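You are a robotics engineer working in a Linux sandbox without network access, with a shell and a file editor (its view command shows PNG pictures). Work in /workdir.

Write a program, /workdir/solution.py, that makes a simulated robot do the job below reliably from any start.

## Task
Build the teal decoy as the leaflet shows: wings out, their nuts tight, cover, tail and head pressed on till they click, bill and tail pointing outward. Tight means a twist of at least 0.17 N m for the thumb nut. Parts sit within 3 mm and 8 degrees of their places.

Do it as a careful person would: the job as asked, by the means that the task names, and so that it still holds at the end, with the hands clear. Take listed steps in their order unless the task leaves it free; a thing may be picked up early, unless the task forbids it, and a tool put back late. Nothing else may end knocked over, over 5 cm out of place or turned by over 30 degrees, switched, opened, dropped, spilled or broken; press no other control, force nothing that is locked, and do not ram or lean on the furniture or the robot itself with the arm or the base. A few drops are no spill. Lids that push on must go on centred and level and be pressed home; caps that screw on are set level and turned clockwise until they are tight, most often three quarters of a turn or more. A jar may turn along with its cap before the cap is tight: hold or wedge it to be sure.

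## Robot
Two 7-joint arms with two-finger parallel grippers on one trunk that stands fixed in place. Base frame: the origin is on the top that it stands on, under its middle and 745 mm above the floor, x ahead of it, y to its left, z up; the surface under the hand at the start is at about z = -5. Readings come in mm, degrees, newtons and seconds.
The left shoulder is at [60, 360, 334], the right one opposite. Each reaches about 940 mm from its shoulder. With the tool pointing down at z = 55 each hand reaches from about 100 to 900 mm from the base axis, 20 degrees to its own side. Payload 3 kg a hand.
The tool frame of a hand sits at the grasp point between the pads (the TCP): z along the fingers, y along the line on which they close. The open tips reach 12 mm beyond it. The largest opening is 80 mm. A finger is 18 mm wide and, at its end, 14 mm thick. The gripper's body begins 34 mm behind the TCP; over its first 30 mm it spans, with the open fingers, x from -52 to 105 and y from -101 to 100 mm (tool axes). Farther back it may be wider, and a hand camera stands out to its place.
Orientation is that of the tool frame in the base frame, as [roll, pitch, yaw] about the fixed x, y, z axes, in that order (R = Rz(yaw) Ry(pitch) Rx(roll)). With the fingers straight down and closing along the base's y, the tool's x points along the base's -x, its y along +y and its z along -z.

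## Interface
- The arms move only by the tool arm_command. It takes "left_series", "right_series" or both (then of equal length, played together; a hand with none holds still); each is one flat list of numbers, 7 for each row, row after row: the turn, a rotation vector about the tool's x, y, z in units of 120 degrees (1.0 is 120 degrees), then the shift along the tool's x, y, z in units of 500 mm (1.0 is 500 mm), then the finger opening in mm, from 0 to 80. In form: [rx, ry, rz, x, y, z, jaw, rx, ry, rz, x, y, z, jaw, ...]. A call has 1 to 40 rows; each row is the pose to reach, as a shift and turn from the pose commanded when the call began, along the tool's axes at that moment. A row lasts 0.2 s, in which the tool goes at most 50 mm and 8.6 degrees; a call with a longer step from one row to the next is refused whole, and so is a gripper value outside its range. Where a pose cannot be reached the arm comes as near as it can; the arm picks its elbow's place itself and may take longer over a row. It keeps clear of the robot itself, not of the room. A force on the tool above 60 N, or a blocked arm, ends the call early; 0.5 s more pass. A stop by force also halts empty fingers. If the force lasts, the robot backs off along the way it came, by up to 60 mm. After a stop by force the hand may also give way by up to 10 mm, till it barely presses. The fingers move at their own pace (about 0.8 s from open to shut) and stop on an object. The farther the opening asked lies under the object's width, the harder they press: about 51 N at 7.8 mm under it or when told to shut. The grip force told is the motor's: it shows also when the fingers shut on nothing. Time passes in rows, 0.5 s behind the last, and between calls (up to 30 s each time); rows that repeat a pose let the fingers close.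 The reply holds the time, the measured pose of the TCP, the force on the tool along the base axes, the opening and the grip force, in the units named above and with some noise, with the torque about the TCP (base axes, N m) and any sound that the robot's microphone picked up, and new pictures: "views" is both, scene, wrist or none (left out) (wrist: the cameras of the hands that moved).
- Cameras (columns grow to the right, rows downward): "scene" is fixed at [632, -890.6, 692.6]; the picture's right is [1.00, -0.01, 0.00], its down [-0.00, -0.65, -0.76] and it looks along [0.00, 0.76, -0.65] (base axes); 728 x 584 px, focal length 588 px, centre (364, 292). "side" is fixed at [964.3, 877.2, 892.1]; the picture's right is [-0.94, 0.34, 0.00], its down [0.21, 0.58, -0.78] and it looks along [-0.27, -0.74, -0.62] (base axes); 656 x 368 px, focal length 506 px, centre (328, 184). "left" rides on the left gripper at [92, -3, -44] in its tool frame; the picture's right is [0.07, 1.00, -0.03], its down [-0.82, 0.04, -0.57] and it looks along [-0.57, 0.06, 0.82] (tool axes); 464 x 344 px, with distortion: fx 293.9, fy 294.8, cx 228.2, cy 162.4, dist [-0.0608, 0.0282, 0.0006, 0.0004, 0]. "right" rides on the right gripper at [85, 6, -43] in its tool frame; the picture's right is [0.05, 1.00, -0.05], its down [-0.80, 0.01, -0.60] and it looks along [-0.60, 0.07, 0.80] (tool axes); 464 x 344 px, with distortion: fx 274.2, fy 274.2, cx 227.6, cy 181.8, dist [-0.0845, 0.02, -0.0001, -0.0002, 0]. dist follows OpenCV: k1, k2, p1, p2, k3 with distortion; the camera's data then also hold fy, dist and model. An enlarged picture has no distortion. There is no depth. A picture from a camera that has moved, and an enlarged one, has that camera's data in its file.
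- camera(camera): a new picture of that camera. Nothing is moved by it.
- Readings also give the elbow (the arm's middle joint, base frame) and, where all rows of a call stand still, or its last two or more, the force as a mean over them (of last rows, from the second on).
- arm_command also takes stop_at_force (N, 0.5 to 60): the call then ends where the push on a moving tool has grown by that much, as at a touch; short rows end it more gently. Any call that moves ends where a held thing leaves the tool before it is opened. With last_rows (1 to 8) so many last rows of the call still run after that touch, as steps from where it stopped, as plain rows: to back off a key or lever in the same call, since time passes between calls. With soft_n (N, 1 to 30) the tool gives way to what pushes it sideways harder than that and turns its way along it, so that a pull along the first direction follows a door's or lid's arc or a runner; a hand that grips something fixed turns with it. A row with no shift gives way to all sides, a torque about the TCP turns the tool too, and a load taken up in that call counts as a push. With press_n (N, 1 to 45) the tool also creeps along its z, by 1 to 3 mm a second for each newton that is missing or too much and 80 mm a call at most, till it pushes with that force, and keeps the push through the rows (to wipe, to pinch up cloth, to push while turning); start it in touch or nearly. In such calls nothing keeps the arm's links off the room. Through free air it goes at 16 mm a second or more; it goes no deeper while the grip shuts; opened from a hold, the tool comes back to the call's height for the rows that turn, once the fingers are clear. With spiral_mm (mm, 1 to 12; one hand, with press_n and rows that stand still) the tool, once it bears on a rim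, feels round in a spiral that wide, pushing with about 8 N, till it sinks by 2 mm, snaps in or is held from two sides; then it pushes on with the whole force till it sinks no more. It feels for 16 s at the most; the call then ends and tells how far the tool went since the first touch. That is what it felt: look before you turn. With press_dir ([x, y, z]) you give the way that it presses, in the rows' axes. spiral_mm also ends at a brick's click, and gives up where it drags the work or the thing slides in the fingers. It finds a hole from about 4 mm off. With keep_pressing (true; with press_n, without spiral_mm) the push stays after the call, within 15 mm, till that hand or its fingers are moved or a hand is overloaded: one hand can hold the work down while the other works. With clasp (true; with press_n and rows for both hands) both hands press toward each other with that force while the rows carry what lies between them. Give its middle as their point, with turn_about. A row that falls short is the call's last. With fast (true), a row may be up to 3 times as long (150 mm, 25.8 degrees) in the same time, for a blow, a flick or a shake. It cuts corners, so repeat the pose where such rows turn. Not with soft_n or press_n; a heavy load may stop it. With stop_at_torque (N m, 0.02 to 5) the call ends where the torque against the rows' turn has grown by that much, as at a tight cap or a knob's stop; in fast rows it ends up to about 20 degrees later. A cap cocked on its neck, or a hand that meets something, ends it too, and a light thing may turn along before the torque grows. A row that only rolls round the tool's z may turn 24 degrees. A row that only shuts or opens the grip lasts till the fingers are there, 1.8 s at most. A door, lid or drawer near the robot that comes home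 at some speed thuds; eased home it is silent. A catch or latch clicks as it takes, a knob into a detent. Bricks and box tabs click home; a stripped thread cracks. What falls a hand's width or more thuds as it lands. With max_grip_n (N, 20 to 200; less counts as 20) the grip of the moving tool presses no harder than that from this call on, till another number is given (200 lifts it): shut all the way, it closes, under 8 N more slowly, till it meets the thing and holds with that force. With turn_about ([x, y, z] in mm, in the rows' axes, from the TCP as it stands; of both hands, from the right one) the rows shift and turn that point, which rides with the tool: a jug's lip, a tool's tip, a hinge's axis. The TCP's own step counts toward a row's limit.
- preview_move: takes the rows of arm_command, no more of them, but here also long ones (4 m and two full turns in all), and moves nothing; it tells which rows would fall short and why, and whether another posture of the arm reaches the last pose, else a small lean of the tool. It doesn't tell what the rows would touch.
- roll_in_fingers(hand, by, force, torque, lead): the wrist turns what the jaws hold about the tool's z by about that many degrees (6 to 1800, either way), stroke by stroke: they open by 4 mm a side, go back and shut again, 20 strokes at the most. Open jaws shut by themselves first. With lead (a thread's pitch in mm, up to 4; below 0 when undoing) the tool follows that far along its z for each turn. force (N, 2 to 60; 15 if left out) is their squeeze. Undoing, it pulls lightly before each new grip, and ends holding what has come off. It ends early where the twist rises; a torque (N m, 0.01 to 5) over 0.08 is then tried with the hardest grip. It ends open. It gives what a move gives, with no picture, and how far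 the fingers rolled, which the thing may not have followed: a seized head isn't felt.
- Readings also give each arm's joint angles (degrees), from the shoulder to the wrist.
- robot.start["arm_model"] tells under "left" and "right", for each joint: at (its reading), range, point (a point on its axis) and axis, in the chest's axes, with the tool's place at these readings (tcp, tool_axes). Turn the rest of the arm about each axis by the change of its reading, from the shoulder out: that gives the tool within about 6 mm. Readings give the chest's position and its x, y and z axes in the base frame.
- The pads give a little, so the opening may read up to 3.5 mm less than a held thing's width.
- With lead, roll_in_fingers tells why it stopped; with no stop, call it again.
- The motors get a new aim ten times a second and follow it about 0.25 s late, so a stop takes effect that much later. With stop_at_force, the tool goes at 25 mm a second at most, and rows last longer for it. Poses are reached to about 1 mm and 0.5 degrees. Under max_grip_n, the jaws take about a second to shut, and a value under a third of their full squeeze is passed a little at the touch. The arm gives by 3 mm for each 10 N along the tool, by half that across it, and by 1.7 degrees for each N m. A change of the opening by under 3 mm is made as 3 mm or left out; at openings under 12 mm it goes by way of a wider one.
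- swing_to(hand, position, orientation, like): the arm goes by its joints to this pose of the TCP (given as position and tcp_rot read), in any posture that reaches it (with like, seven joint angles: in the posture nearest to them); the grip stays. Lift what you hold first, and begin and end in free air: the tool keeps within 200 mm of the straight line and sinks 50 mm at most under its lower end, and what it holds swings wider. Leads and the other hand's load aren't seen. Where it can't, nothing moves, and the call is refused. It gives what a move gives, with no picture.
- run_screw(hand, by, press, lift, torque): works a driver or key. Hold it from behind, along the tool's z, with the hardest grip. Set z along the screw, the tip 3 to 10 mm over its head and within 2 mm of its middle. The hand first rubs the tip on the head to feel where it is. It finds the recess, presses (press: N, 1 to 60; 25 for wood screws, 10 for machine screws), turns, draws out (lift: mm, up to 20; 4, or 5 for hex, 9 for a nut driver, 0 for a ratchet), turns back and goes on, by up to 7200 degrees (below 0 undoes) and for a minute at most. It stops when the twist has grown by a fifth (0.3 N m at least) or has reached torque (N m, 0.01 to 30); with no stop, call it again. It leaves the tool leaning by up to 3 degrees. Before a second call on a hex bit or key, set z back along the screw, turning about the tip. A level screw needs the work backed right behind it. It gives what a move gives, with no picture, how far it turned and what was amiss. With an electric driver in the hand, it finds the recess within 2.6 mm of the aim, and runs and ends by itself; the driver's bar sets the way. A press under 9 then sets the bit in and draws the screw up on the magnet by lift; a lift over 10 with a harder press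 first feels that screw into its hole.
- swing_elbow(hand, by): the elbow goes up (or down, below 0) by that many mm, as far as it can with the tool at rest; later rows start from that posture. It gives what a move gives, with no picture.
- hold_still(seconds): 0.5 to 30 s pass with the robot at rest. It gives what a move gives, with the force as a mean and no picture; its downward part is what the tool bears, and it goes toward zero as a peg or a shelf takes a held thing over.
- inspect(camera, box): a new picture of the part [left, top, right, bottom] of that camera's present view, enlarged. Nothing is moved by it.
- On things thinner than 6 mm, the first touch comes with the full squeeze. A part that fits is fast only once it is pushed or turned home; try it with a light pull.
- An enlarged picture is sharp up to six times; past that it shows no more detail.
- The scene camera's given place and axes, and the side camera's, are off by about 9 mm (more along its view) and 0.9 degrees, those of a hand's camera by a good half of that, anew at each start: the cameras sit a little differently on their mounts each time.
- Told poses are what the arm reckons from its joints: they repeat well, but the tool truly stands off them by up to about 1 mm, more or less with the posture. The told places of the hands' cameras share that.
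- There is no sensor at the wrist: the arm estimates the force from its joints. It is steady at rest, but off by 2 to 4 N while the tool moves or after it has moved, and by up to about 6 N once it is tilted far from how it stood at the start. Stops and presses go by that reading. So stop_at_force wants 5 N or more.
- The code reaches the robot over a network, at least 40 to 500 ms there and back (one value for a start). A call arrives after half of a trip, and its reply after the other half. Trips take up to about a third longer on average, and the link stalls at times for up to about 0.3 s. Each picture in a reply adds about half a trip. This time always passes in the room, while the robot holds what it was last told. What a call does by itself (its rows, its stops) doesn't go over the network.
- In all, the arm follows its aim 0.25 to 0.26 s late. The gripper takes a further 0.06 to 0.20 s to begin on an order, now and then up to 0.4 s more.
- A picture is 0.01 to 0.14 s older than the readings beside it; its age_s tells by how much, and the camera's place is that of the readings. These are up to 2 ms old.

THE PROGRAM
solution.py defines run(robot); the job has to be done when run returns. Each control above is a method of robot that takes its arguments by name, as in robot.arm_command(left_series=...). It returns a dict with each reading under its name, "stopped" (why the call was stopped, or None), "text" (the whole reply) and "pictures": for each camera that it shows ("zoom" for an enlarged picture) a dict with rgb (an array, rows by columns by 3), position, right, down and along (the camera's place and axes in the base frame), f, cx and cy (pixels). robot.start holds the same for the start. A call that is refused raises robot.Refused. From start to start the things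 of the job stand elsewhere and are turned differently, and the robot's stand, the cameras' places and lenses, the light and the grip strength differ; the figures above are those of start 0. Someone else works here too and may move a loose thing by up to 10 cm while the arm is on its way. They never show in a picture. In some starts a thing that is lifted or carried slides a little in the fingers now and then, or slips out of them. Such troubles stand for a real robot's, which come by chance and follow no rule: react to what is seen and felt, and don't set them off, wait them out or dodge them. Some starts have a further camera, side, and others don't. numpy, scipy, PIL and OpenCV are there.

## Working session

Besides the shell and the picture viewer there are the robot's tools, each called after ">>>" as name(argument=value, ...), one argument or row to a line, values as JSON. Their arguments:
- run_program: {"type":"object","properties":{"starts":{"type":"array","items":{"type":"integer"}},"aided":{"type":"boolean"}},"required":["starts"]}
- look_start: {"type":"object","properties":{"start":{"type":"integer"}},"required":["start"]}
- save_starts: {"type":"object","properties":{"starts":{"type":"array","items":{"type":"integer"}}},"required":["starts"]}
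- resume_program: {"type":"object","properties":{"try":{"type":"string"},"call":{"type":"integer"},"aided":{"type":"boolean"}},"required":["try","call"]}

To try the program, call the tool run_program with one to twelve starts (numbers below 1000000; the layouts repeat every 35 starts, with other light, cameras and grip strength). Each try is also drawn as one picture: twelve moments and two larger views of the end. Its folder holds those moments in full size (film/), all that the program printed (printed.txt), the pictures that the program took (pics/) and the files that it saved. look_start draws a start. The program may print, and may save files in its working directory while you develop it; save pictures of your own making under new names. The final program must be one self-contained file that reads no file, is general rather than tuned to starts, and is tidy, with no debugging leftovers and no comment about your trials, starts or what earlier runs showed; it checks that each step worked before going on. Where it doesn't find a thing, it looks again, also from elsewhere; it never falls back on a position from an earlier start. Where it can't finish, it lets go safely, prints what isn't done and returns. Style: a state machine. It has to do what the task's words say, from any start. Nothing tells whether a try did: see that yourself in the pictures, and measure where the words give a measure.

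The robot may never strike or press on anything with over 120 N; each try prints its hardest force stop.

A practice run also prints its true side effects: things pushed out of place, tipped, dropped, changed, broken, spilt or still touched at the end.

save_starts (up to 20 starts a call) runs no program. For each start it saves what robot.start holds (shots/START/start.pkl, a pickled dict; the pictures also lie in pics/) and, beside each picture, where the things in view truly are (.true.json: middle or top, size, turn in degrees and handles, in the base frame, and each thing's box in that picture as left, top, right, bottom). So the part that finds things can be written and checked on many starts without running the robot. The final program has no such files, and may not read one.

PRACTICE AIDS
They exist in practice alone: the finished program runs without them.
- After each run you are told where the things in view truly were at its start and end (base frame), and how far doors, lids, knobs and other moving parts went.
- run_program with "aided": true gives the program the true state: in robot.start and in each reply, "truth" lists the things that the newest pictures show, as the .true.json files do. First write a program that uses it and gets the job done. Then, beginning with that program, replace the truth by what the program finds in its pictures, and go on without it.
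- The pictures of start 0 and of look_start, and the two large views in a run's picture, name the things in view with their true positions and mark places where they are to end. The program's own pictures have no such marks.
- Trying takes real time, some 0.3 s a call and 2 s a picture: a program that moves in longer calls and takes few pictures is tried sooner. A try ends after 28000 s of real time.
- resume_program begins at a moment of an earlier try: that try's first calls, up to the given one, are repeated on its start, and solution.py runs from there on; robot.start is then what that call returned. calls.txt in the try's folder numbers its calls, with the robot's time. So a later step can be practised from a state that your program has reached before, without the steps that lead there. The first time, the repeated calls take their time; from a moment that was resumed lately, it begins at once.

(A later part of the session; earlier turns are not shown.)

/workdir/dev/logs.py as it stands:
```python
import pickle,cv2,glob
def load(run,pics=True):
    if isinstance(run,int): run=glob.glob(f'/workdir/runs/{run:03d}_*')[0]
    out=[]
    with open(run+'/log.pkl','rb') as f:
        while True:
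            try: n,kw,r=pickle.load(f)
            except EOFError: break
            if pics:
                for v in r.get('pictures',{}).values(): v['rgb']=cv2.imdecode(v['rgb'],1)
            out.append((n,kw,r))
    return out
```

>>> run_program(
  starts=[45,56,60,67,51,58,62],
)

```text
start 45: the program ran to its end; ended at 1732 s after 527 calls; force stops 0; side effects: none; picture: runs/025_start45/film.png
truly, at the start (base frame, mm): teal decoy body middle [634.0, 115.0, 42.0], turned -125.0 degrees; decoy battery pack middle [682.0, 332.0, 34.0], turned 34.0 degrees; wing motor middle [734.0, 403.0, 8.0], turned 78.0 degrees; remote receiver middle [705.0, 480.0, 12.0], turned -3.0 degrees; decoy wing middle [599.0, -333.0, 6.0], turned -173.0 degrees; decoy wing middle [572.0, -145.0, 12.0], turned 123.0 degrees; back cover middle [576.0, 334.0, 17.0], turned -153.0 degrees; thumb nut middle [695.0, -285.0, 14.0], turned -149.0 degrees; thumb nut middle [696.0, -126.0, 14.0], turned 28.0 degrees; decoy tail middle [475.0, 434.0, 21.0], turned 39.0 degrees; decoy head middle [472.0, 304.0, 24.0], turned 48.0 degrees; orange parts board middle [559.0, 363.0, 0.0], turned 91.0 degrees; wing board middle [598.0, -214.0, 4.0], turned 98.0 degrees
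truly, at the end (base frame, mm): teal decoy body middle [634.0, 112.0, 42.0], turned -126.0 degrees; decoy battery pack middle [649.0, 133.0, 47.0], turned -126.0 degrees; wing motor middle [630.0, 105.0, 53.0], turned -126.0 degrees; remote receiver middle [613.0, 82.0, 57.0], turned -126.0 degrees; decoy wing middle [725.0, 46.0, 72.0], turned -126.0 degrees; decoy wing middle [543.0, 179.0, 72.0], turned -127.0 degrees; back cover middle [633.0, 111.0, 69.0], turned 54.0 degrees; thumb nut middle [673.0, 93.0, 85.0], turned -169.0 degrees; thumb nut middle [604.0, 143.0, 85.0], turned -8.0 degrees; decoy tail middle [570.0, 24.0, 72.0], turned -126.0 degrees; decoy head middle [694.0, 195.0, 93.0], turned -126.0 degrees; orange t-shirt middle [502.0, 744.0, 22.0], its own corners (two of the hem, then the upper outer ends) [[556.0, 620.0, -4.0], [512.0, 844.0, -4.0], [410.0, 733.0, -1.0], [464.0, 665.0, -4.0]], the middle of its top edge [423.0, 764.0, 8.0], 18% lying open; orange parts board middle [559.0, 363.0, 0.0], turned 91.0 degrees
troubles 6 | Not done: head | real 1651 cpu 203 MB 366

start 56: the program ran to its end; ended at 1358 s after 393 calls; force stops 0; side effects: none; picture: runs/025_start56/film.png
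truly, at the start (base frame, mm): teal decoy body middle [659.0, 60.0, 39.0], turned 91.0 degrees; decoy battery pack middle [664.0, 436.0, 31.0], turned -86.0 degrees; wing motor middle [693.0, 340.0, 26.0], turned 0.0 degrees; remote receiver middle [736.0, 405.0, 9.0], turned -172.0 degrees; decoy wing middle [540.0, -294.0, 11.0], turned -172.0 degrees; decoy wing middle [460.0, -180.0, 11.0], turned -91.0 degrees; back cover middle [573.0, 332.0, 15.0], turned -176.0 degrees; thumb nut middle [555.0, -91.0, 11.0], turned 63.0 degrees; thumb nut middle [622.0, -165.0, 11.0], turned 112.0 degrees; decoy tail middle [477.0, 409.0, 19.0], turned 132.0 degrees; decoy head middle [493.0, 322.0, 22.0], turned 115.0 degrees; wing board middle [531.0, -210.0, 1.0], turned 122.0 degrees; orange parts board middle [576.0, 352.0, -2.0], turned 96.0 degrees
truly, at the end (base frame, mm): teal decoy body middle [659.0, 57.0, 39.0], turned 87.0 degrees; decoy battery pack middle [657.0, 30.0, 44.0], turned -93.0 degrees; wing motor middle [659.0, 66.0, 49.0], turned -92.0 degrees; remote receiver middle [660.0, 93.0, 54.0], turned 87.0 degrees; decoy wing middle [546.0, 63.0, 68.0], turned 87.0 degrees; decoy wing middle [771.0, 51.0, 68.0], turned 87.0 degrees; back cover middle [659.0, 58.0, 66.0], turned -93.0 degrees; thumb nut middle [616.0, 51.0, 82.0], turned -88.0 degrees; thumb nut middle [701.0, 47.0, 82.0], turned -48.0 degrees; decoy tail middle [663.0, 165.0, 69.0], turned 88.0 degrees; decoy head middle [654.0, -45.0, 85.0], turned 88.0 degrees; orange t-shirt middle [554.0, 736.0, 19.0], its own corners (two of the hem, then the upper outer ends) [[598.0, 608.0, -7.0], [571.0, 835.0, -7.0], [461.0, 731.0, -5.0], [510.0, 659.0, -7.0]], the middle of its top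 edge [476.0, 762.0, 4.0], 18% lying open; orange parts board middle [576.0, 352.0, -2.0], turned 95.0 degrees
troubles 0 | The decoy is built. | real 1366 cpu 105 MB 369

start 60: the program ran to its end; ended at 1780 s after 515 calls; force stops 1, the hardest at 60 N; side effects: none; picture: runs/025_start60/film.png
truly, at the start (base frame, mm): teal decoy body middle [529.0, 39.0, 47.0], turned -172.0 degrees; decoy battery pack middle [677.0, 352.0, 26.0], turned 169.0 degrees; wing motor middle [590.0, 195.0, 32.0], turned -109.0 degrees; remote receiver middle [604.0, 224.0, 27.0], turned 67.0 degrees; decoy wing middle [531.0, -330.0, 18.0], turned 144.0 degrees; decoy wing middle [496.0, -178.0, 18.0], turned -107.0 degrees; back cover middle [537.0, 274.0, 21.0], turned -107.0 degrees; thumb nut middle [706.0, -247.0, 9.0], turned 126.0 degrees; thumb nut middle [625.0, -287.0, 18.0], turned -50.0 degrees; decoy tail middle [424.0, 306.0, 25.0], turned 178.0 degrees; decoy head middle [512.0, 164.0, 21.0], turned -178.0 degrees; orange parts board middle [524.0, 285.0, 3.0], turned 92.0 degrees; wing board middle [553.0, -235.0, 7.0], turned 102.0 degrees; decoy leaflet middle [160.0, -47.0, 130.0], turned 93.0 degrees
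truly, at the end (base frame, mm): teal decoy body middle [528.0, 38.0, 47.0], turned -173.0 degrees; decoy battery pack middle [556.0, 41.0, 52.0], turned -173.0 degrees; wing motor middle [519.0, 37.0, 58.0], turned -174.0 degrees; remote receiver middle [489.0, 34.0, 63.0], turned 8.0 degrees; decoy wing middle [542.0, -80.0, 78.0], turned -174.0 degrees; decoy wing middle [515.0, 157.0, 78.0], turned -174.0 degrees; back cover middle [527.0, 38.0, 75.0], turned -173.0 degrees; thumb nut middle [531.0, 84.0, 93.0], turned -161.0 degrees; thumb nut middle [541.0, -5.0, 93.0], turned 77.0 degrees; decoy tail middle [414.0, 28.0, 79.0], turned 180.0 degrees; decoy head middle [634.0, 51.0, 96.0], turned -173.0 degrees; orange t-shirt middle [464.0, 665.0, 25.0], its own corners (two of the hem, then the upper outer ends) [[518.0, 541.0, -1.0], [474.0, 764.0, -1.0], [372.0, 654.0, 1.0], [426.0, 585.0, -2.0]], the middle of its top edge [385.0, 685.0, 10.0], 18% lying open; orange parts board middle [524.0, 285.0, 3.0], turned 92.0 degrees; wing board middle [553.0, -235.0, 7.0], turned 102.0 degrees
troubles 1 | The decoy is built. | real 1824 cpu 299 MB 362

start 67: the program ran to its end; ended at 1363 s after 418 calls; force stops 0; side effects: none; picture: runs/025_start67/film.png
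truly, at the start (base frame, mm): teal decoy body middle [641.0, 19.0, 41.0], turned -32.0 degrees; decoy battery pack middle [731.0, 292.0, 33.0], turned -149.0 degrees; wing motor middle [697.0, 344.0, 27.0], turned 116.0 degrees; remote receiver middle [699.0, 401.0, 22.0], turned -103.0 degrees; decoy wing middle [535.0, -340.0, 11.0], turned 57.0 degrees; decoy wing middle [580.0, -217.0, 8.0], turned 137.0 degrees; back cover middle [609.0, 321.0, 17.0], turned 99.0 degrees; thumb nut middle [704.0, -337.0, 5.0], turned -104.0 degrees; thumb nut middle [599.0, -309.0, 12.0], turned -144.0 degrees; decoy tail middle [523.0, 344.0, 20.0], turned -175.0 degrees; decoy head middle [614.0, 191.0, 10.0], turned 149.0 degrees; orange parts board middle [610.0, 319.0, -1.0], turned 96.0 degrees; wing board middle [559.0, -272.0, 2.0], turned 81.0 degrees; decoy leaflet middle [210.0, 22.0, 126.0], turned 77.0 degrees
truly, at the end (base frame, mm): teal decoy body middle [636.0, 18.0, 41.0], turned -34.0 degrees; decoy battery pack middle [614.0, 32.0, 45.0], turned 146.0 degrees; wing motor middle [643.0, 13.0, 51.0], turned 146.0 degrees; remote receiver middle [667.0, -3.0, 56.0], turned -33.0 degrees; decoy wing middle [699.0, 111.0, 70.0], turned -34.0 degrees; decoy wing middle [574.0, -76.0, 70.0], turned -34.0 degrees; back cover middle [637.0, 17.0, 67.0], turned 146.0 degrees; thumb nut middle [606.0, -13.0, 84.0], turned 98.0 degrees; thumb nut middle [653.0, 57.0, 84.0], turned -170.0 degrees; decoy tail middle [726.0, -42.0, 71.0], turned -33.0 degrees; decoy head middle [552.0, 74.0, 87.0], turned -33.0 degrees; orange t-shirt middle [599.0, 699.0, 21.0], its own corners (two of the hem, then the upper outer ends) [[635.0, 568.0, -5.0], [622.0, 796.0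, -5.0], [506.0, 700.0, -3.0], [550.0, 625.0, -6.0]], the middle of its top edge [523.0, 729.0, 6.0], 18% lying open; orange parts board middle [610.0, 319.0, -1.0], turned 96.0 degrees; wing board middle [561.0, -273.0, 2.0], turned 81.0 degrees
troubles 0 | The decoy is built. | real 1342 cpu 121 MB 368

start 51: the program ran to its end; ended at 1973 s after 512 calls; force stops 0; side effects: none; picture: runs/025_start51/film.png
truly, at the start (base frame, mm): teal decoy body middle [556.0, 59.0, 40.0], turned 8.0 degrees; decoy battery pack middle [662.0, 472.0, 32.0], turned -117.0 degrees; wing motor middle [662.0, 364.0, 26.0], turned 34.0 degrees; remote receiver middle [585.0, 415.0, 21.0], turned 53.0 degrees; decoy wing middle [528.0, -315.0, 6.0], turned 124.0 degrees; decoy wing middle [497.0, -162.0, 11.0], turned 97.0 degrees; back cover middle [499.0, 226.0, 3.0], turned -163.0 degrees; thumb nut middle [684.0, -140.0, -2.0], turned -142.0 degrees; thumb nut middle [647.0, -299.0, 11.0], turned -171.0 degrees; decoy tail middle [488.0, 438.0, 19.0], turned -38.0 degrees; decoy head middle [462.0, 349.0, 21.0], turned 98.0 degrees; orange parts board middle [568.0, 387.0, -3.0], turned 85.0 degrees; wing board middle [542.0, -212.0, 0.0], turned 94.0 degrees
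truly, at the end (base frame, mm): teal decoy body middle [553.0, 56.0, 40.0], turned -2.0 degrees; decoy battery pack middle [525.0, 57.0, 45.0], turned -2.0 degrees; wing motor middle [562.0, 56.0, 51.0], turned -2.0 degrees; remote receiver middle [591.0, 55.0, 56.0], turned 178.0 degrees; decoy wing middle [556.0, 174.0, 71.0], turned -2.0 degrees; decoy wing middle [549.0, -61.0, 71.0], turned -2.0 degrees; back cover middle [554.0, 56.0, 68.0], turned 178.0 degrees; thumb nut middle [546.0, 101.0, 85.0], turned 140.0 degrees; thumb nut middle [543.0, 12.0, 85.0], turned -131.0 degrees; decoy tail middle [666.0, 53.0, 71.0], turned -2.0 degrees; decoy head middle [447.0, 59.0, 88.0], turned -2.0 degrees; orange parts board middle [568.0, 388.0, -3.0], turned 85.0 degrees; orange t-shirt middle [493.0, 754.0, 18.0], its own corners (two of the hem, then the upper outer ends) [[548.0, 630.0, -8.0], [503.0, 853.0, -8.0], [401.0, 742.0, -6.0], [456.0, 674.0, -8.0]], the middle of its top edge [414.0, 773.0, 4.0], 18% lying open
troubles 2 | The decoy is built. | real 1953 cpu 170 MB 363

start 58: the program ran to its end; ended at 1589 s after 480 calls; force stops 0; side effects: none; picture: runs/025_start58/film.png
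truly, at the start (base frame, mm): teal decoy body middle [569.0, 6.0, 39.0], turned 168.0 degrees; decoy battery pack middle [640.0, 182.0, 31.0], turned -51.0 degrees; wing motor middle [735.0, 418.0, 5.0], turned 52.0 degrees; remote receiver middle [661.0, 379.0, 21.0], turned 61.0 degrees; decoy wing middle [519.0, -285.0, 11.0], turned 101.0 degrees; decoy wing middle [544.0, -180.0, 10.0], turned -111.0 degrees; back cover middle [550.0, 274.0, 15.0], turned 145.0 degrees; thumb nut middle [670.0, -336.0, 11.0], turned -51.0 degrees; thumb nut middle [633.0, -362.0, -1.0], turned 101.0 degrees; decoy tail middle [547.0, 368.0, 19.0], turned -37.0 degrees; decoy head middle [554.0, 202.0, 18.0], turned -167.0 degrees; orange parts board middle [598.0, 296.0, -2.0], turned 73.0 degrees; wing board middle [554.0, -247.0, 1.0], turned 89.0 degrees; decoy leaflet middle [196.0, 13.0, 125.0], turned 93.0 degrees
truly, at the end (base frame, mm): teal decoy body middle [570.0, 0.0, 39.0], turned 160.0 degrees; decoy battery pack middle [594.0, -9.0, 44.0], turned -20.0 degrees; wing motor middle [562.0, 3.0, 49.0], turned 160.0 degrees; remote receiver middle [535.0, 13.0, 54.0], turned 159.0 degrees; decoy wing middle [529.0, -104.0, 68.0], turned 158.0 degrees; decoy wing middle [609.0, 104.0, 68.0], turned 159.0 degrees; back cover middle [569.0, 0.0, 65.0], turned 159.0 degrees; thumb nut middle [591.0, 37.0, 82.0], turned 62.0 degrees; thumb nut middle [562.0, -42.0, 82.0], turned -176.0 degrees; decoy tail middle [469.0, 37.0, 69.0], turned 160.0 degrees; decoy head middle [664.0, -35.0, 84.0], turned 160.0 degrees; orange t-shirt middle [568.0, 687.0, 20.0], its own corners (two of the hem, then the upper outer ends) [[607.0, 557.0, -6.0], [590.0, 785.0, -6.0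], [476.0, 686.0, -4.0], [521.0, 612.0, -7.0]], the middle of its top edge [492.0, 716.0, 5.0], 18% lying open; orange parts board middle [598.0, 296.0, -2.0], turned 73.0 degrees; wing board middle [554.0, -247.0, 1.0], turned 89.0 degrees
troubles 1 | The decoy is built. | real 1557 cpu 118 MB 369

start 62: the program ran to its end; ended at 1445 s after 439 calls; force stops 0; side effects: none; picture: runs/025_start62/film.png
truly, at the start (base frame, mm): teal decoy body middle [627.0, -7.0, 39.0], turned 13.0 degrees; decoy battery pack middle [705.0, 128.0, 5.0], turned 179.0 degrees; wing motor middle [717.0, 250.0, 25.0], turned -163.0 degrees; remote receiver middle [668.0, 342.0, 20.0], turned -22.0 degrees; decoy wing middle [574.0, -424.0, 2.0], turned -162.0 degrees; decoy wing middle [507.0, -205.0, 8.0], turned -45.0 degrees; back cover middle [586.0, 298.0, 15.0], turned 139.0 degrees; thumb nut middle [682.0, -183.0, 10.0], turned 30.0 degrees; thumb nut middle [700.0, -377.0, -2.0], turned -37.0 degrees; decoy tail middle [497.0, 320.0, 18.0], turned -133.0 degrees; decoy head middle [587.0, 142.0, 9.0], turned 65.0 degrees; wing board middle [577.0, -284.0, 0.0], turned 101.0 degrees; orange parts board middle [581.0, 292.0, -3.0], turned 86.0 degrees; decoy leaflet middle [199.0, -55.0, 124.0], turned 81.0 degrees
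truly, at the end (base frame, mm): teal decoy body middle [623.0, -8.0, 39.0], turned 10.0 degrees; decoy battery pack middle [597.0, -13.0, 44.0], turned -169.0 degrees; wing motor middle [631.0, -7.0, 49.0], turned 10.0 degrees; remote receiver middle [659.0, -1.0, 54.0], turned 10.0 degrees; decoy wing middle [603.0, 104.0, 69.0], turned 10.0 degrees; decoy wing middle [644.0, -121.0, 69.0], turned 10.0 degrees; back cover middle [624.0, -8.0, 66.0], turned -170.0 degrees; thumb nut middle [623.0, -52.0, 83.0], turned 29.0 degrees; thumb nut middle [608.0, 33.0, 83.0], turned -128.0 degrees; decoy tail middle [731.0, 11.0, 69.0], turned 10.0 degrees; decoy head middle [522.0, -27.0, 85.0], turned 11.0 degrees; orange t-shirt middle [511.0, 661.0, 18.0], its own corners (two of the hem, then the upper outer ends) [[564.0, 536.0, -7.0], [522.0, 760.0, -8.0], [419.0, 650.0, -5.0], [473.0, 581.0, -8.0]], the middle of its top edge [432.0, 681.0, 4.0], 18% lying open; orange parts board middle [581.0, 292.0, -3.0], turned 86.0 degrees; wing board middle [577.0, -284.0, 0.0], turned 101.0 degrees
troubles 0 | The decoy is built. | real 1340 cpu 73 MB 367
```

```bash
cd /workdir && python3 dev/sum.py 025; sed -n '/^EXAMINE head/,$p' runs/025_start45/out.txt | cut -c1-130 | grep -v "stopped in row" | head -90
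```

```text
== 025_start45
  cal 0.69 found 0.30 exam 0.68 last 0.63 body 0.53 held 0.65 check 0.58 | handovers 3 asides 0 shoves 0 doubtful 1 presses 7 screws 3
   HAND_OVER motor  #95 t=227 -> the motor slipped out of the left hand
   PRESS head  #450 t=1446 -> the right arm finds no way
   PRESS head  #466 t=1503 -> the right arm finds no way
   PRESS head  #482 t=1563 -> the right arm finds no way
   PRESS head  #496 t=1614 -> the right arm finds no way
   PRESS head  #510 t=1666 -> the right arm finds no way
   tighten  right nut  #313 t=937 wedged True rose ['22.0'] body turned -0.0
   tighten  left nut  #354 t=1184 wedged True NOT ['45.0'] body turned 0.0
   tighten  left nut  #373 t=1252 wedged True rose ['1.0'] body turned -0.1
== 025_start51
  cal 0.68 found 0.36 exam 0.72 last 0.01 body 0.42 held 0.59 check 0.64 | handovers 2 asides 1 shoves 0 doubtful 0 presses 3 screws 4
   PICK motor  #96 t=294 -> the motor is not where it was
   HAND_OVER head  #444 t=1724 -> the head has slid in the fingers
   tighten  right nut  #309 t=1095 wedged True NOT ['45.0'] body turned 0.0
   tighten  right nut  #327 t=1174 wedged True rose ['2.0'] body turned -0.7
   tighten  left nut  #371 t=1492 wedged True NOT ['45.0'] body turned 0.0
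   tighten  left nut  #388 t=1553 wedged True rose ['26.0'] body turned -0.9
== 025_start56
  cal 0.65 found 0.44 exam 0.71 last 0.66 body 0.48 held 0.57 check 0.50 | handovers 1 asides 0 shoves 0 doubtful 0 presses 3 screws 2
   tighten  right nut  #255 t=793 wedged True rose ['20.0'] body turned -4.0
   tighten  left nut  #301 t=1116 wedged True rose ['10.0'] body turned -0.3
== 025_start58
  cal 0.62 found 0.49 exam 0.66 last 0.07 body 0.48 held 0.60 check 0.60 | handovers 2 asides 2 shoves 0 doubtful 0 presses 3 screws 2
   PICK right nut  #262 t=706 -> the right nut is not where it was
   tighten  right nut  #336 t=1025 wedged True rose ['34.0'] body turned -0.7
   tighten  left nut  #378 t=1320 wedged True rose ['24.0'] body turned -0.4
== 025_start60
  cal 0.67 found 0.25 exam 0.67 last 0.63 body 0.48 held 0.58 check 0.56 | handovers 1 asides 3 shoves 1 doubtful 0 presses 3 screws 2
   SET_ASIDE left nut  #355 t=1201 -> the left nut slipped out of the right hand
   tighten  right nut  #331 t=1125 wedged True rose ['10.0'] body turned -1.1
   tighten  left nut  #423 t=1538 wedged True rose ['10.0'] body turned -0.4
== 025_start62
  cal 0.67 found 0.55 exam 0.71 last 0.65 body 0.46 held 0.59 check 0.56 | handovers 2 asides 2 shoves 0 doubtful 0 presses 3 screws 2
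   tighten  right nut  #292 t=898 wedged True rose ['1.0'] body turned 0.2
   tighten  left nut  #339 t=1202 wedged True rose ['2.0'] body turned -1.4
== 025_start67
  cal 0.63 found 0.45 exam 0.68 last 0.63 body 0.45 held 0.58 check 0.60 | handovers 1 asides 2 shoves 0 doubtful 0 presses 3 screws 2
   tighten  right nut  #263 t=808 wedged True rose ['10.0'] body turned 0.6
   tighten  left nut  #306 t=1081 wedged True rose ['2.0'] body turned 1.3
EXAMINE head  #415 t=1368
   examined 0.68 [472.65 304.23  24.02] 93.8
PLAN head  #419 t=1378
   plan False [('left', 1.1, 12.9, 11), ('right', 3.4, 14.5, 72), ('right', 3.4, 14.5, 15)]
PICK head  #419 t=1378
   last look 0.63 [-0.42  0.52 -0.08  0.01 -0.04  0.03]
   took 35.8 35.3 [-1.8  2.4  0.6] [0.34 0.25]
   lifted [ 0.8 -1.2 -1.6]
HAND_OVER head  #425 t=1388
   held merit 0.66 0.66 [ 2.98 -0.43 -0.03  0.18  0.16 -2.88]
   took 33.1 36.2 [-3.6 -2.  -1.7] [0.78 0.29]
ALIGN head  #436 t=1418
   body merit 0.56 [ 0.74  1.26 -0.28  0.01 -0.01  0.02]
   body merit 0.57 [-0.18 -0.1  -0.33  0.    0.01  0.1 ]
   held merit 0.72 0.72 [-0.44  0.    0.68  0.08  0.08  0.28]
SEAT head  #441 t=1433
   short 4.8 [-1.7  0.6  0.4] [0.42 0.78 4.82]
PRESS head  #450 t=1446
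Trouble: the right arm finds no way
RECOVER head  #453 t=1461
   body anew [0.48 0.22 0.47 0.22 0.47 0.21 0.22 0.47] [ 0.22 -0.77  0.21  0.01 -0.   -0.19]
CHECK head  #459 t=1478
   body merit 0.71 [-0.37  0.25  0.01 -0.01 -0.   -0.05]
   body merit 0.62 [ 0.56  0.1  -0.   -0.01  0.    0.07]
   check 0.61 [ 0.09 -0.35  4.55  0.21 -0.66  0.48]
PRESS head  #466 t=1503
Trouble: the right arm finds no way
RECOVER head  #468 t=1513
   body anew [0.5 0.2 0.5 0.2 0.5 0.2 0.5 0.2] [-0.48 -0.52  0.13 -0.01  0.14  0.04]
CHECK head  #475 t=1538
   body merit 0.68 [ 0.27  0.88 -0.23 -0.01 -0.    0.01]
   body merit 0.65 [-0.08 -0.34  0.06 -0.01 -0.01  0.08]
   check 0.68 [ 0.01 -0.17  4.61  0.39 -0.47  0.3 ]
PRESS head  #482 t=1563
Trouble: the right arm finds no way
RECOVER head  #483 t=1570
   body anew [0.49 0.21 0.49 0.21 0.49 0.21 0.49 0.21] [-0.28 -0.32  0.11  0.01  0.02 -0.04]
CHECK head  #490 t=1595
   body merit 0.66 [-0.16  0.61 -0.04 -0.   -0.01  0.  ]
   body merit 0.66 [ 0.38 -0.04 -0.02 -0.01 -0.01 -0.03]
   check 0.65 [ 0.07 -0.14  4.69  0.28 -0.36  0.32]
PRESS head  #496 t=1614
Trouble: the right arm finds no way
RECOVER head  #498 t=1623
   body anew [0.52 0.21 0.51 0.22 0.51 0.22 0.51 0.21] [ 0.03 -0.75  0.1   0.    0.    0.04]
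CHECK head  #505 t=1647
   body merit 0.69 [-0.11  0.41  0.06 -0.01  0.    0.01]
   body merit 0.69 [-0.44  0.14 -0.1   0.01  0.   -0.08]
   check 0.69 [ 0.02 -0.15  4.64  0.17 -0.37  0.32]
PRESS head  #510 t=1666
Trouble: the right arm finds no way
RECOVER head  #512 t=1677
   body anew [0.5  0.21 0.5  0.21 0.5  0.21 0.5  0.2 ] [ 0.38 -0.51  0.01 -0.    0.    0.04]
CHECK head  #519 t=1700
   body merit 0.70 [-0.04  0.67 -0.02 -0.   -0.   -0.04]
   body merit 0.67 [ 0.45 -0.13 -0.09 -0.01 -0.01  0.09]
   check 0.69 [ 0.01 -0.14  4.57  0.43 -0.48  0.34]
GIVE_UP head  #526 t=1726
Not done: head
```

```bash
cd /workdir && sed -n '1,14p;/^EXAMINE tail/,/^EXAMINE head/p' runs/025_start60/out.txt | cut -c1-130 | grep -v "stopped in row"; grep -n -B12 -A3 "60 N\|above 60\|overload" runs/025_start60/out.txt | cut -c1-260 | head -40; grep -E "^[A-Z]|plan" runs/025_start60/out.txt | sed -n '25,100p' | cut -c1-100 | grep -v "^PLAN\|^CHOOSE" | tr '\n' ';'
```

```text
SURVEY   #2 t=0
   calibrated 0.67 1.039 [528.11  38.34  63.48]
   found right wing 0.73 [ 530.48 -331.3    17.46] 0
   found left wing 0.75 [ 495.13 -178.67   17.02] 1
   found cover 0.66 [536.4  273.2   18.45] 6
   found head 0.67 [512.06 163.29  21.88] 84
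   found tail 0.69 [423.79 305.07  24.53] 2
   found battery 0.61 [676.56 351.64  26.52] 0
   found motor 0.52 [589.99 194.3   30.58] 1
   found receiver 0.63 [604.39 222.96  27.19] 179
   found right nut 0.67 [ 625.48 -287.81   17.07] 2
   found left nut 0.25 [ 705.87 -251.09    8.71] 98
CHOOSE   #64 t=134
EXAMINE battery  #64 t=134
EXAMINE tail  #437 t=1593
   examined 0.67 [423.79 305.88  24.52] 0.4
PLAN tail  #441 t=1602
   plan False [('left', 1.0, 5.9, 0), ('left', 1.0, 4.4, 0)]
PICK tail  #441 t=1602
   last look 0.67 [-0.68 -0.24 -0.14 -0.03 -0.02  0.03]
   took 30.8 31.9 [ 0.3 -1.4  2.3] [0.57 0.23]
   lifted [ 0.8  0.  -0.9]
ALIGN tail  #447 t=1615
   body merit 0.62 [-0.92 -1.27 -0.59  0.   -0.01 -0.09]
   body merit 0.61 [-0.1   0.92  0.06 -0.    0.   -0.14]
   held merit 0.62 0.62 [ 0.2  -0.23 -0.24 -0.25  0.11  0.42]
SEAT tail  #452 t=1627
   short 1.8 [ 0.4 -0.6  3.2] [-0.41  0.34  1.81]
PRESS tail  #455 t=1634
   top at 1.3
   press [0.8 0.9 6.6] [ 0.24 -0.03  1.2 ]
   press [-2.8  2.2 17. ] [ 0.74 -0.33  1.  ]
      [460 arm_command] heard: snap
   press [-0.7  2.6 20.4] [ 0.74 -0.23 -0.1 ]
CHECK tail  #461 t=1644
   body merit 0.58 [ 0.01  0.16 -0.08 -0.01 -0.   -0.02]
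   body merit 0.60 [ 0.9   0.38  0.19 -0.01  0.01  0.24]
   check 0.62 [ 0.25  0.05 -0.17 -0.7   0.09 -6.28]
CHOOSE tail  #466 t=1659
EXAMINE head  #466 t=1659
302-   body merit 0.59 [-0.4   0.44  0.17 -0.    0.01 -0.07]
303-   held merit 0.59 0.58 [ 0.18  0.5  -0.19  0.08  0.12  0.13]
304-SEAT head  #492 t=1731
305-      [493 arm_command] stopped in row 17 (left hand): the force on the tool changed by as much as was asked; the commanded pose now lies on the row's line, as far along as the tool got
306-   short 9.2 [-1.7  0.3  3.9] [-0.31 -0.29  9.18]
307-PRESS head  #501 t=1745
308-      [503 arm_command] stopped in row 12 (left hand): the force on the tool changed by as much as was asked; the commanded pose now lies on the row's line, as far along as the tool got
309-   top at 5.5
310-   press [ 0.3 -0.9  6.5] [ 0.07 -0.15  5.7 ]
311-   press [ 0.1  0.5 11.6] [0.57 0.05 5.5 ]
312-   press [ 0.4  0.  15.9] [ 0.97 -0.65  4.9 ]
313-   press [ 1.   0.3 20.8] [ 0.97 -0.45  4.2 ]
314:      [508 arm_command] heard: snap | stops so far: 1, the hardest at 60 N | stopped in row 2 (left hand): the force on the tool passed its limit at 60 N (the readings are from after the stop); the commanded pose is now the measured one
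315-   press [-0.2 -0.2 -0.9] [-0.33 -0.45 -0.6 ]
316:      [509 arm_command] stops so far: 1, the hardest at 60 N
317-CHECK head  #509 t=1757
318:      [510 arm_command] stops so far: 1, the hardest at 60 N
319:      [511 arm_command] stops so far: 1, the hardest at 60 N
320:      [513 arm_command] stops so far: 1, the hardest at 60 N
321-   body merit 0.60 [ 0.23 -0.47  0.17 -0.    0.    0.03]
322-   body merit 0.62 [ 0.22  0.25  0.4  -0.01  0.01  0.12]
323-   check 0.56 [ 0.35 -0.11  0.27 -0.23 -0.04  0.04]
324-CHOOSE head  #514 t=1773
325-REVIEW head  #514 t=1773
326:      [515 arm_command] stops so far: 1, the hardest at 60 N
327-The decoy is built.
CHECK receiver  #128 t=323;EXAMINE cover  #133 t=339;   plan False [('left', 1.3, 7.1, 0), ('left', 1.6, 4.1, 0)];PICK cover  #137 t=349;ALIGN cover  #143 t=360;SEAT cover  #148 t=373;PRESS cover  #151 t=380;CHECK cover  #155 t=388;EXAMINE left wing  #160 t=403;   plan True [('left', 0.9, 5.7, 1), ('left', 1.2, 3.3, 0)];PICK left wing  #165 t=421;SET_ASIDE left wing  #174 t=448;EXAMINE head  #179 t=466;SHOVE head  #186 t=527;RECOVER head  #191 t=578;SEARCH head  #198 t=602;EXAMINE head  #232 t=648;   plan True [('right', 3.0, 2.5, 37), ('right', 2.7, 3.4, 37)];PICK head  #236 t=691;SET_ASIDE head  #245 t=718;EXAMINE right wing  #249 t=729;   plan False [('right', 1.6, 1.9, 1), ('right', 1.0, 3.8, 0)];PICK right wing  #253 t=742;ALIGN right wing  #259 t=755;SEAT right wing  #264 t=768;CHECK right wing  #272 t=780;EXAMINE left wing  #277 t=798;   plan False [('left', 1.2, 3.5, 3), ('left', 1.3, 3.2, 5)];PICK left wing  #281 t=815;ALIGN left wing  #289 t=842;SEAT left wing  #294 t=859;CHECK left wing  #297 t=867;EXAMINE right nut  #302 t=882;   plan False [('right', 0.6, 9.4, 0), ('right', 0.7, 6.4, 0)];PICK right nut  #306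 t=893;ALIGN right nut  #312 t=906;SEAT right nut  #319 t=927;SCREW right nut  #321 t=937;CHECK right nut  #327 t=1116;TIGHTEN right nut  #331 t=1125;CHECK right nut  #340 t=1162;EXAMINE left nut  #344 t=1170;   plan True [('right', 1.4, 4.2, 7), ('right', 3.2, 3.6, 45)];PICK left nut  #348 t=1182;SET_ASIDE left nut  #355 t=1201;Trouble: the left nut slipped out of the right hand;RECOVER left nut  #356 t=1204;SEARCH left nut  #364 t=1231;EXAMINE left nut  #396 t=1270;   plan False [('right', 3.6, 2.9, 46), ('right', 3.0, 5.1, 5)];PICK left nut  #400 t=1301;ALIGN left nut  #406 t=1314;SEAT left nut  #411 t=1331;SCREW left nut  #413 t=1342;CHECK left nut  #419 t=1528;TIGHTEN left nut  #423 t=1538;CHECK left nut  #433 t=1584;
```

```bash
cd /workdir && cat dev/t20.py | head -20; python3 dev/t20.py 025_start60 451 462 | cut -c1-220; for p in cover tail head; do echo $p; for f in runs/02[2-5]*/out.txt; do sed -n "/^SEAT $p/,/^CHOOSE/p" $f | grep -E "short|top at|press|check" | awk '/short/{s=s" "$2} /top/{t=$3} /press/{gsub(/[][]/," ");f=$4} /check/{gsub(/[][]/," ");y=$8} END{if(t!="")printf "(%s |%s|%sN|%s°) ",s,t,f,y}'; done; echo; done
```

```text
import sys; sys.path.insert(0,'dev')
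from logs import load
import numpy as np
L=[l for l in load('runs/'+sys.argv[1],False) if l[0]!='refused']
for k in range(int(sys.argv[2]),int(sys.argv[3])+1):
    n,kw,r=L[k]; h=kw.get('hand') or ('left' if 'left_series' in kw else 'right')
    if n=='inspect': continue
    s=kw.get(h+'_series')
    print(k,n,h,'rows',len(s)//7 if s else kw,'jaw',round(s[-1],1) if s else None,'w',r[h+'_width'],'ff',r[h+'_finger_force'],r[h+'_position'],r[h+'_ft_force'],r[h+'_wrist_torque'],r.get('stopped'),r.get('heard'))
    if len(sys.argv)>4: print('    ',[(t['name'],t['centre'],t.get('yaw')) for t in r.get('truth',[]) if any(w in t['name'] for w in sys.argv[4:])])
452 arm_command left rows 1 jaw 0.0 w 30.8 ff 61.7 [438.6, 27.3, 116.4] [0.6, 0.0, 0.9] [-0.09, 0.1, -0.04] None None
453 arm_command left rows 22 jaw 0.0 w 30.8 ff 62.3 [437.5, 28.0, 81.5] [0.4, -0.6, 3.2] [0.08, 0.11, -0.08] stopped in row 20 (left hand): the force on the tool changed by as much as was asked; the commanded pose now li
454 arm_command left rows 3 jaw 37.9 w 37.6 ff 0.0 [437.5, 28.0, 81.5] [0.5, -0.4, 2.4] [0.03, 0.08, -0.08] None None
455 arm_command left rows 2 jaw 37.9 w 37.6 ff 0.1 [437.5, 28.3, 126.4] [1.3, -0.1, 1.3] [0.05, 0.14, -0.31] None None
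456 arm_command left rows 4 jaw 0.0 w 0.0 ff 47.7 [438.1, 27.3, 115.4] [0.4, -0.8, 2.0] [-0.04, 0.19, -0.09] None None
457 arm_command left rows 14 jaw 0.0 w 0.0 ff 47.9 [439.1, 27.5, 94.9] [0.2, -0.3, 2.9] [-0.15, 0.1, 0.17] stopped in row 14 (left hand): the force on the tool changed by as much as was asked; the commanded pose now lies
458 arm_command left rows 2 jaw 0.0 w 0.0 ff 47.0 [438.6, 27.5, 94.8] [1.2, 0.1, 8.6] [-0.13, 0.14, 0.14] None None
459 arm_command left rows 2 jaw 0.0 w 0.0 ff 47.1 [439.1, 27.2, 94.6] [-2.4, 1.4, 19.0] [-0.12, 0.26, 0.14] None None
460 arm_command left rows 2 jaw 0.0 w 0.0 ff 47.3 [439.1, 27.3, 93.5] [-0.3, 1.8, 22.4] [-0.07, 0.36, 0.15] None snap
461 arm_command left rows 2 jaw 0.0 w 0.0 ff 47.3 [436.4, 28.8, 129.9] [-0.7, 0.2, 1.6] [-0.06, -0.06, -0.25] None None
462 arm_command right rows 23 jaw 80.0 w 79.8 ff 0.0 [469.6, -540.4, 300.3] [-0.4, 0.9, 0.4] [-0.13, 0.02, 0.16] None None
cover
( 1.5 |0.4|33.5N|0.17°) ( 0.3 |-1.2|5.1N|0.07°) ( 0.1 |-0.6|7.N|0.09°) ( 1.2 |0.9|34.4N|-0.07°) ( 2.9 0.8 |1.2|22.4N|-0.09°) ( 0.2 |-0.9|7.2N|0.03°) ( 1.3 |1.4|42.2N|0.°) ( 1.2 |1.4|23.6N|-0.12°) ( 0.2 |-1.2|9.2N|0.29°) ( 1.3 |1.4|12.1N|0.13°) ( -0.2 |0.0|7.2N|0.03°) ( 1.3 |2.1|36.5N|0.23°) ( 1.6 |2.1|45.1N|-0.02°) ( 1.4 |1.0|40.9N|-0.05°) ( -0.3 |0.9|6.3N|-0.24°) ( -0.2 |0.2|6.3N|0.27°) ( 1.3 |0.6|21.5N|-0.08°) ( 1.2 |1.1|3.1N|-0.13°) 
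tail
( 1.5 |0.9|39.3N|0.67°) ( 1.8 |0.7|18.9N|0.57°) ( 1.5 |0.5|42.1N|0.04°) ( 1.5 |0.5|38.7N|0.19°) ( 1.7 |1.3|40.8N|-0.14°) ( 8.3 |-0.2|6.8N|1.62°) ( 1.4 |-0.3|40.1N|-0.25°) ( -0.0 |0.1|6.9N|0.25°) ( 1.3 |1.2|26.9N|0.11°) ( 1.1 |2.1|12.2N|0.48°) ( 0.8 |1.9|15.5N|-0.13°) ( 8.1 |1.0|17.2N|0.23°) ( 0.9 |2.0|33.9N|0.17°) ( 1.8 |1.3|20.4N|-6.28°) ( 8.5 |0.3|24.N|-0.33°) ( 8.5 |1.7|14.6N|0.23°) 
head
( 3.8 |-1.0|8.N|-0.45°) ( 4.8 |0.7|6.N|0.35°) ( 5.8 |4.3|19.9N|0.06°) ( 5.6 |5.1|13.8N|-0.41°) ( 8.2 |5.1|20.6N|0.17°) ( 4.1 |-0.7|6.9N|-0.4°) ( 4.8 |3.6|15.7N|-0.2°) ( 5.2 |4.1|18.5N|0.03°) ( -0.2 |0.9|5.8N|-0.13°) ( -0.5 |-0.3|6.8N|0.43°) ( 7.1 |4.6|28.4N|-0.14°) ( 9.2 |5.5|-0.9N|0.04°) ( 6.6 |4.8|34.9N|0.45°) ( 7.6 |6.8|31.N|0.13°) 
```

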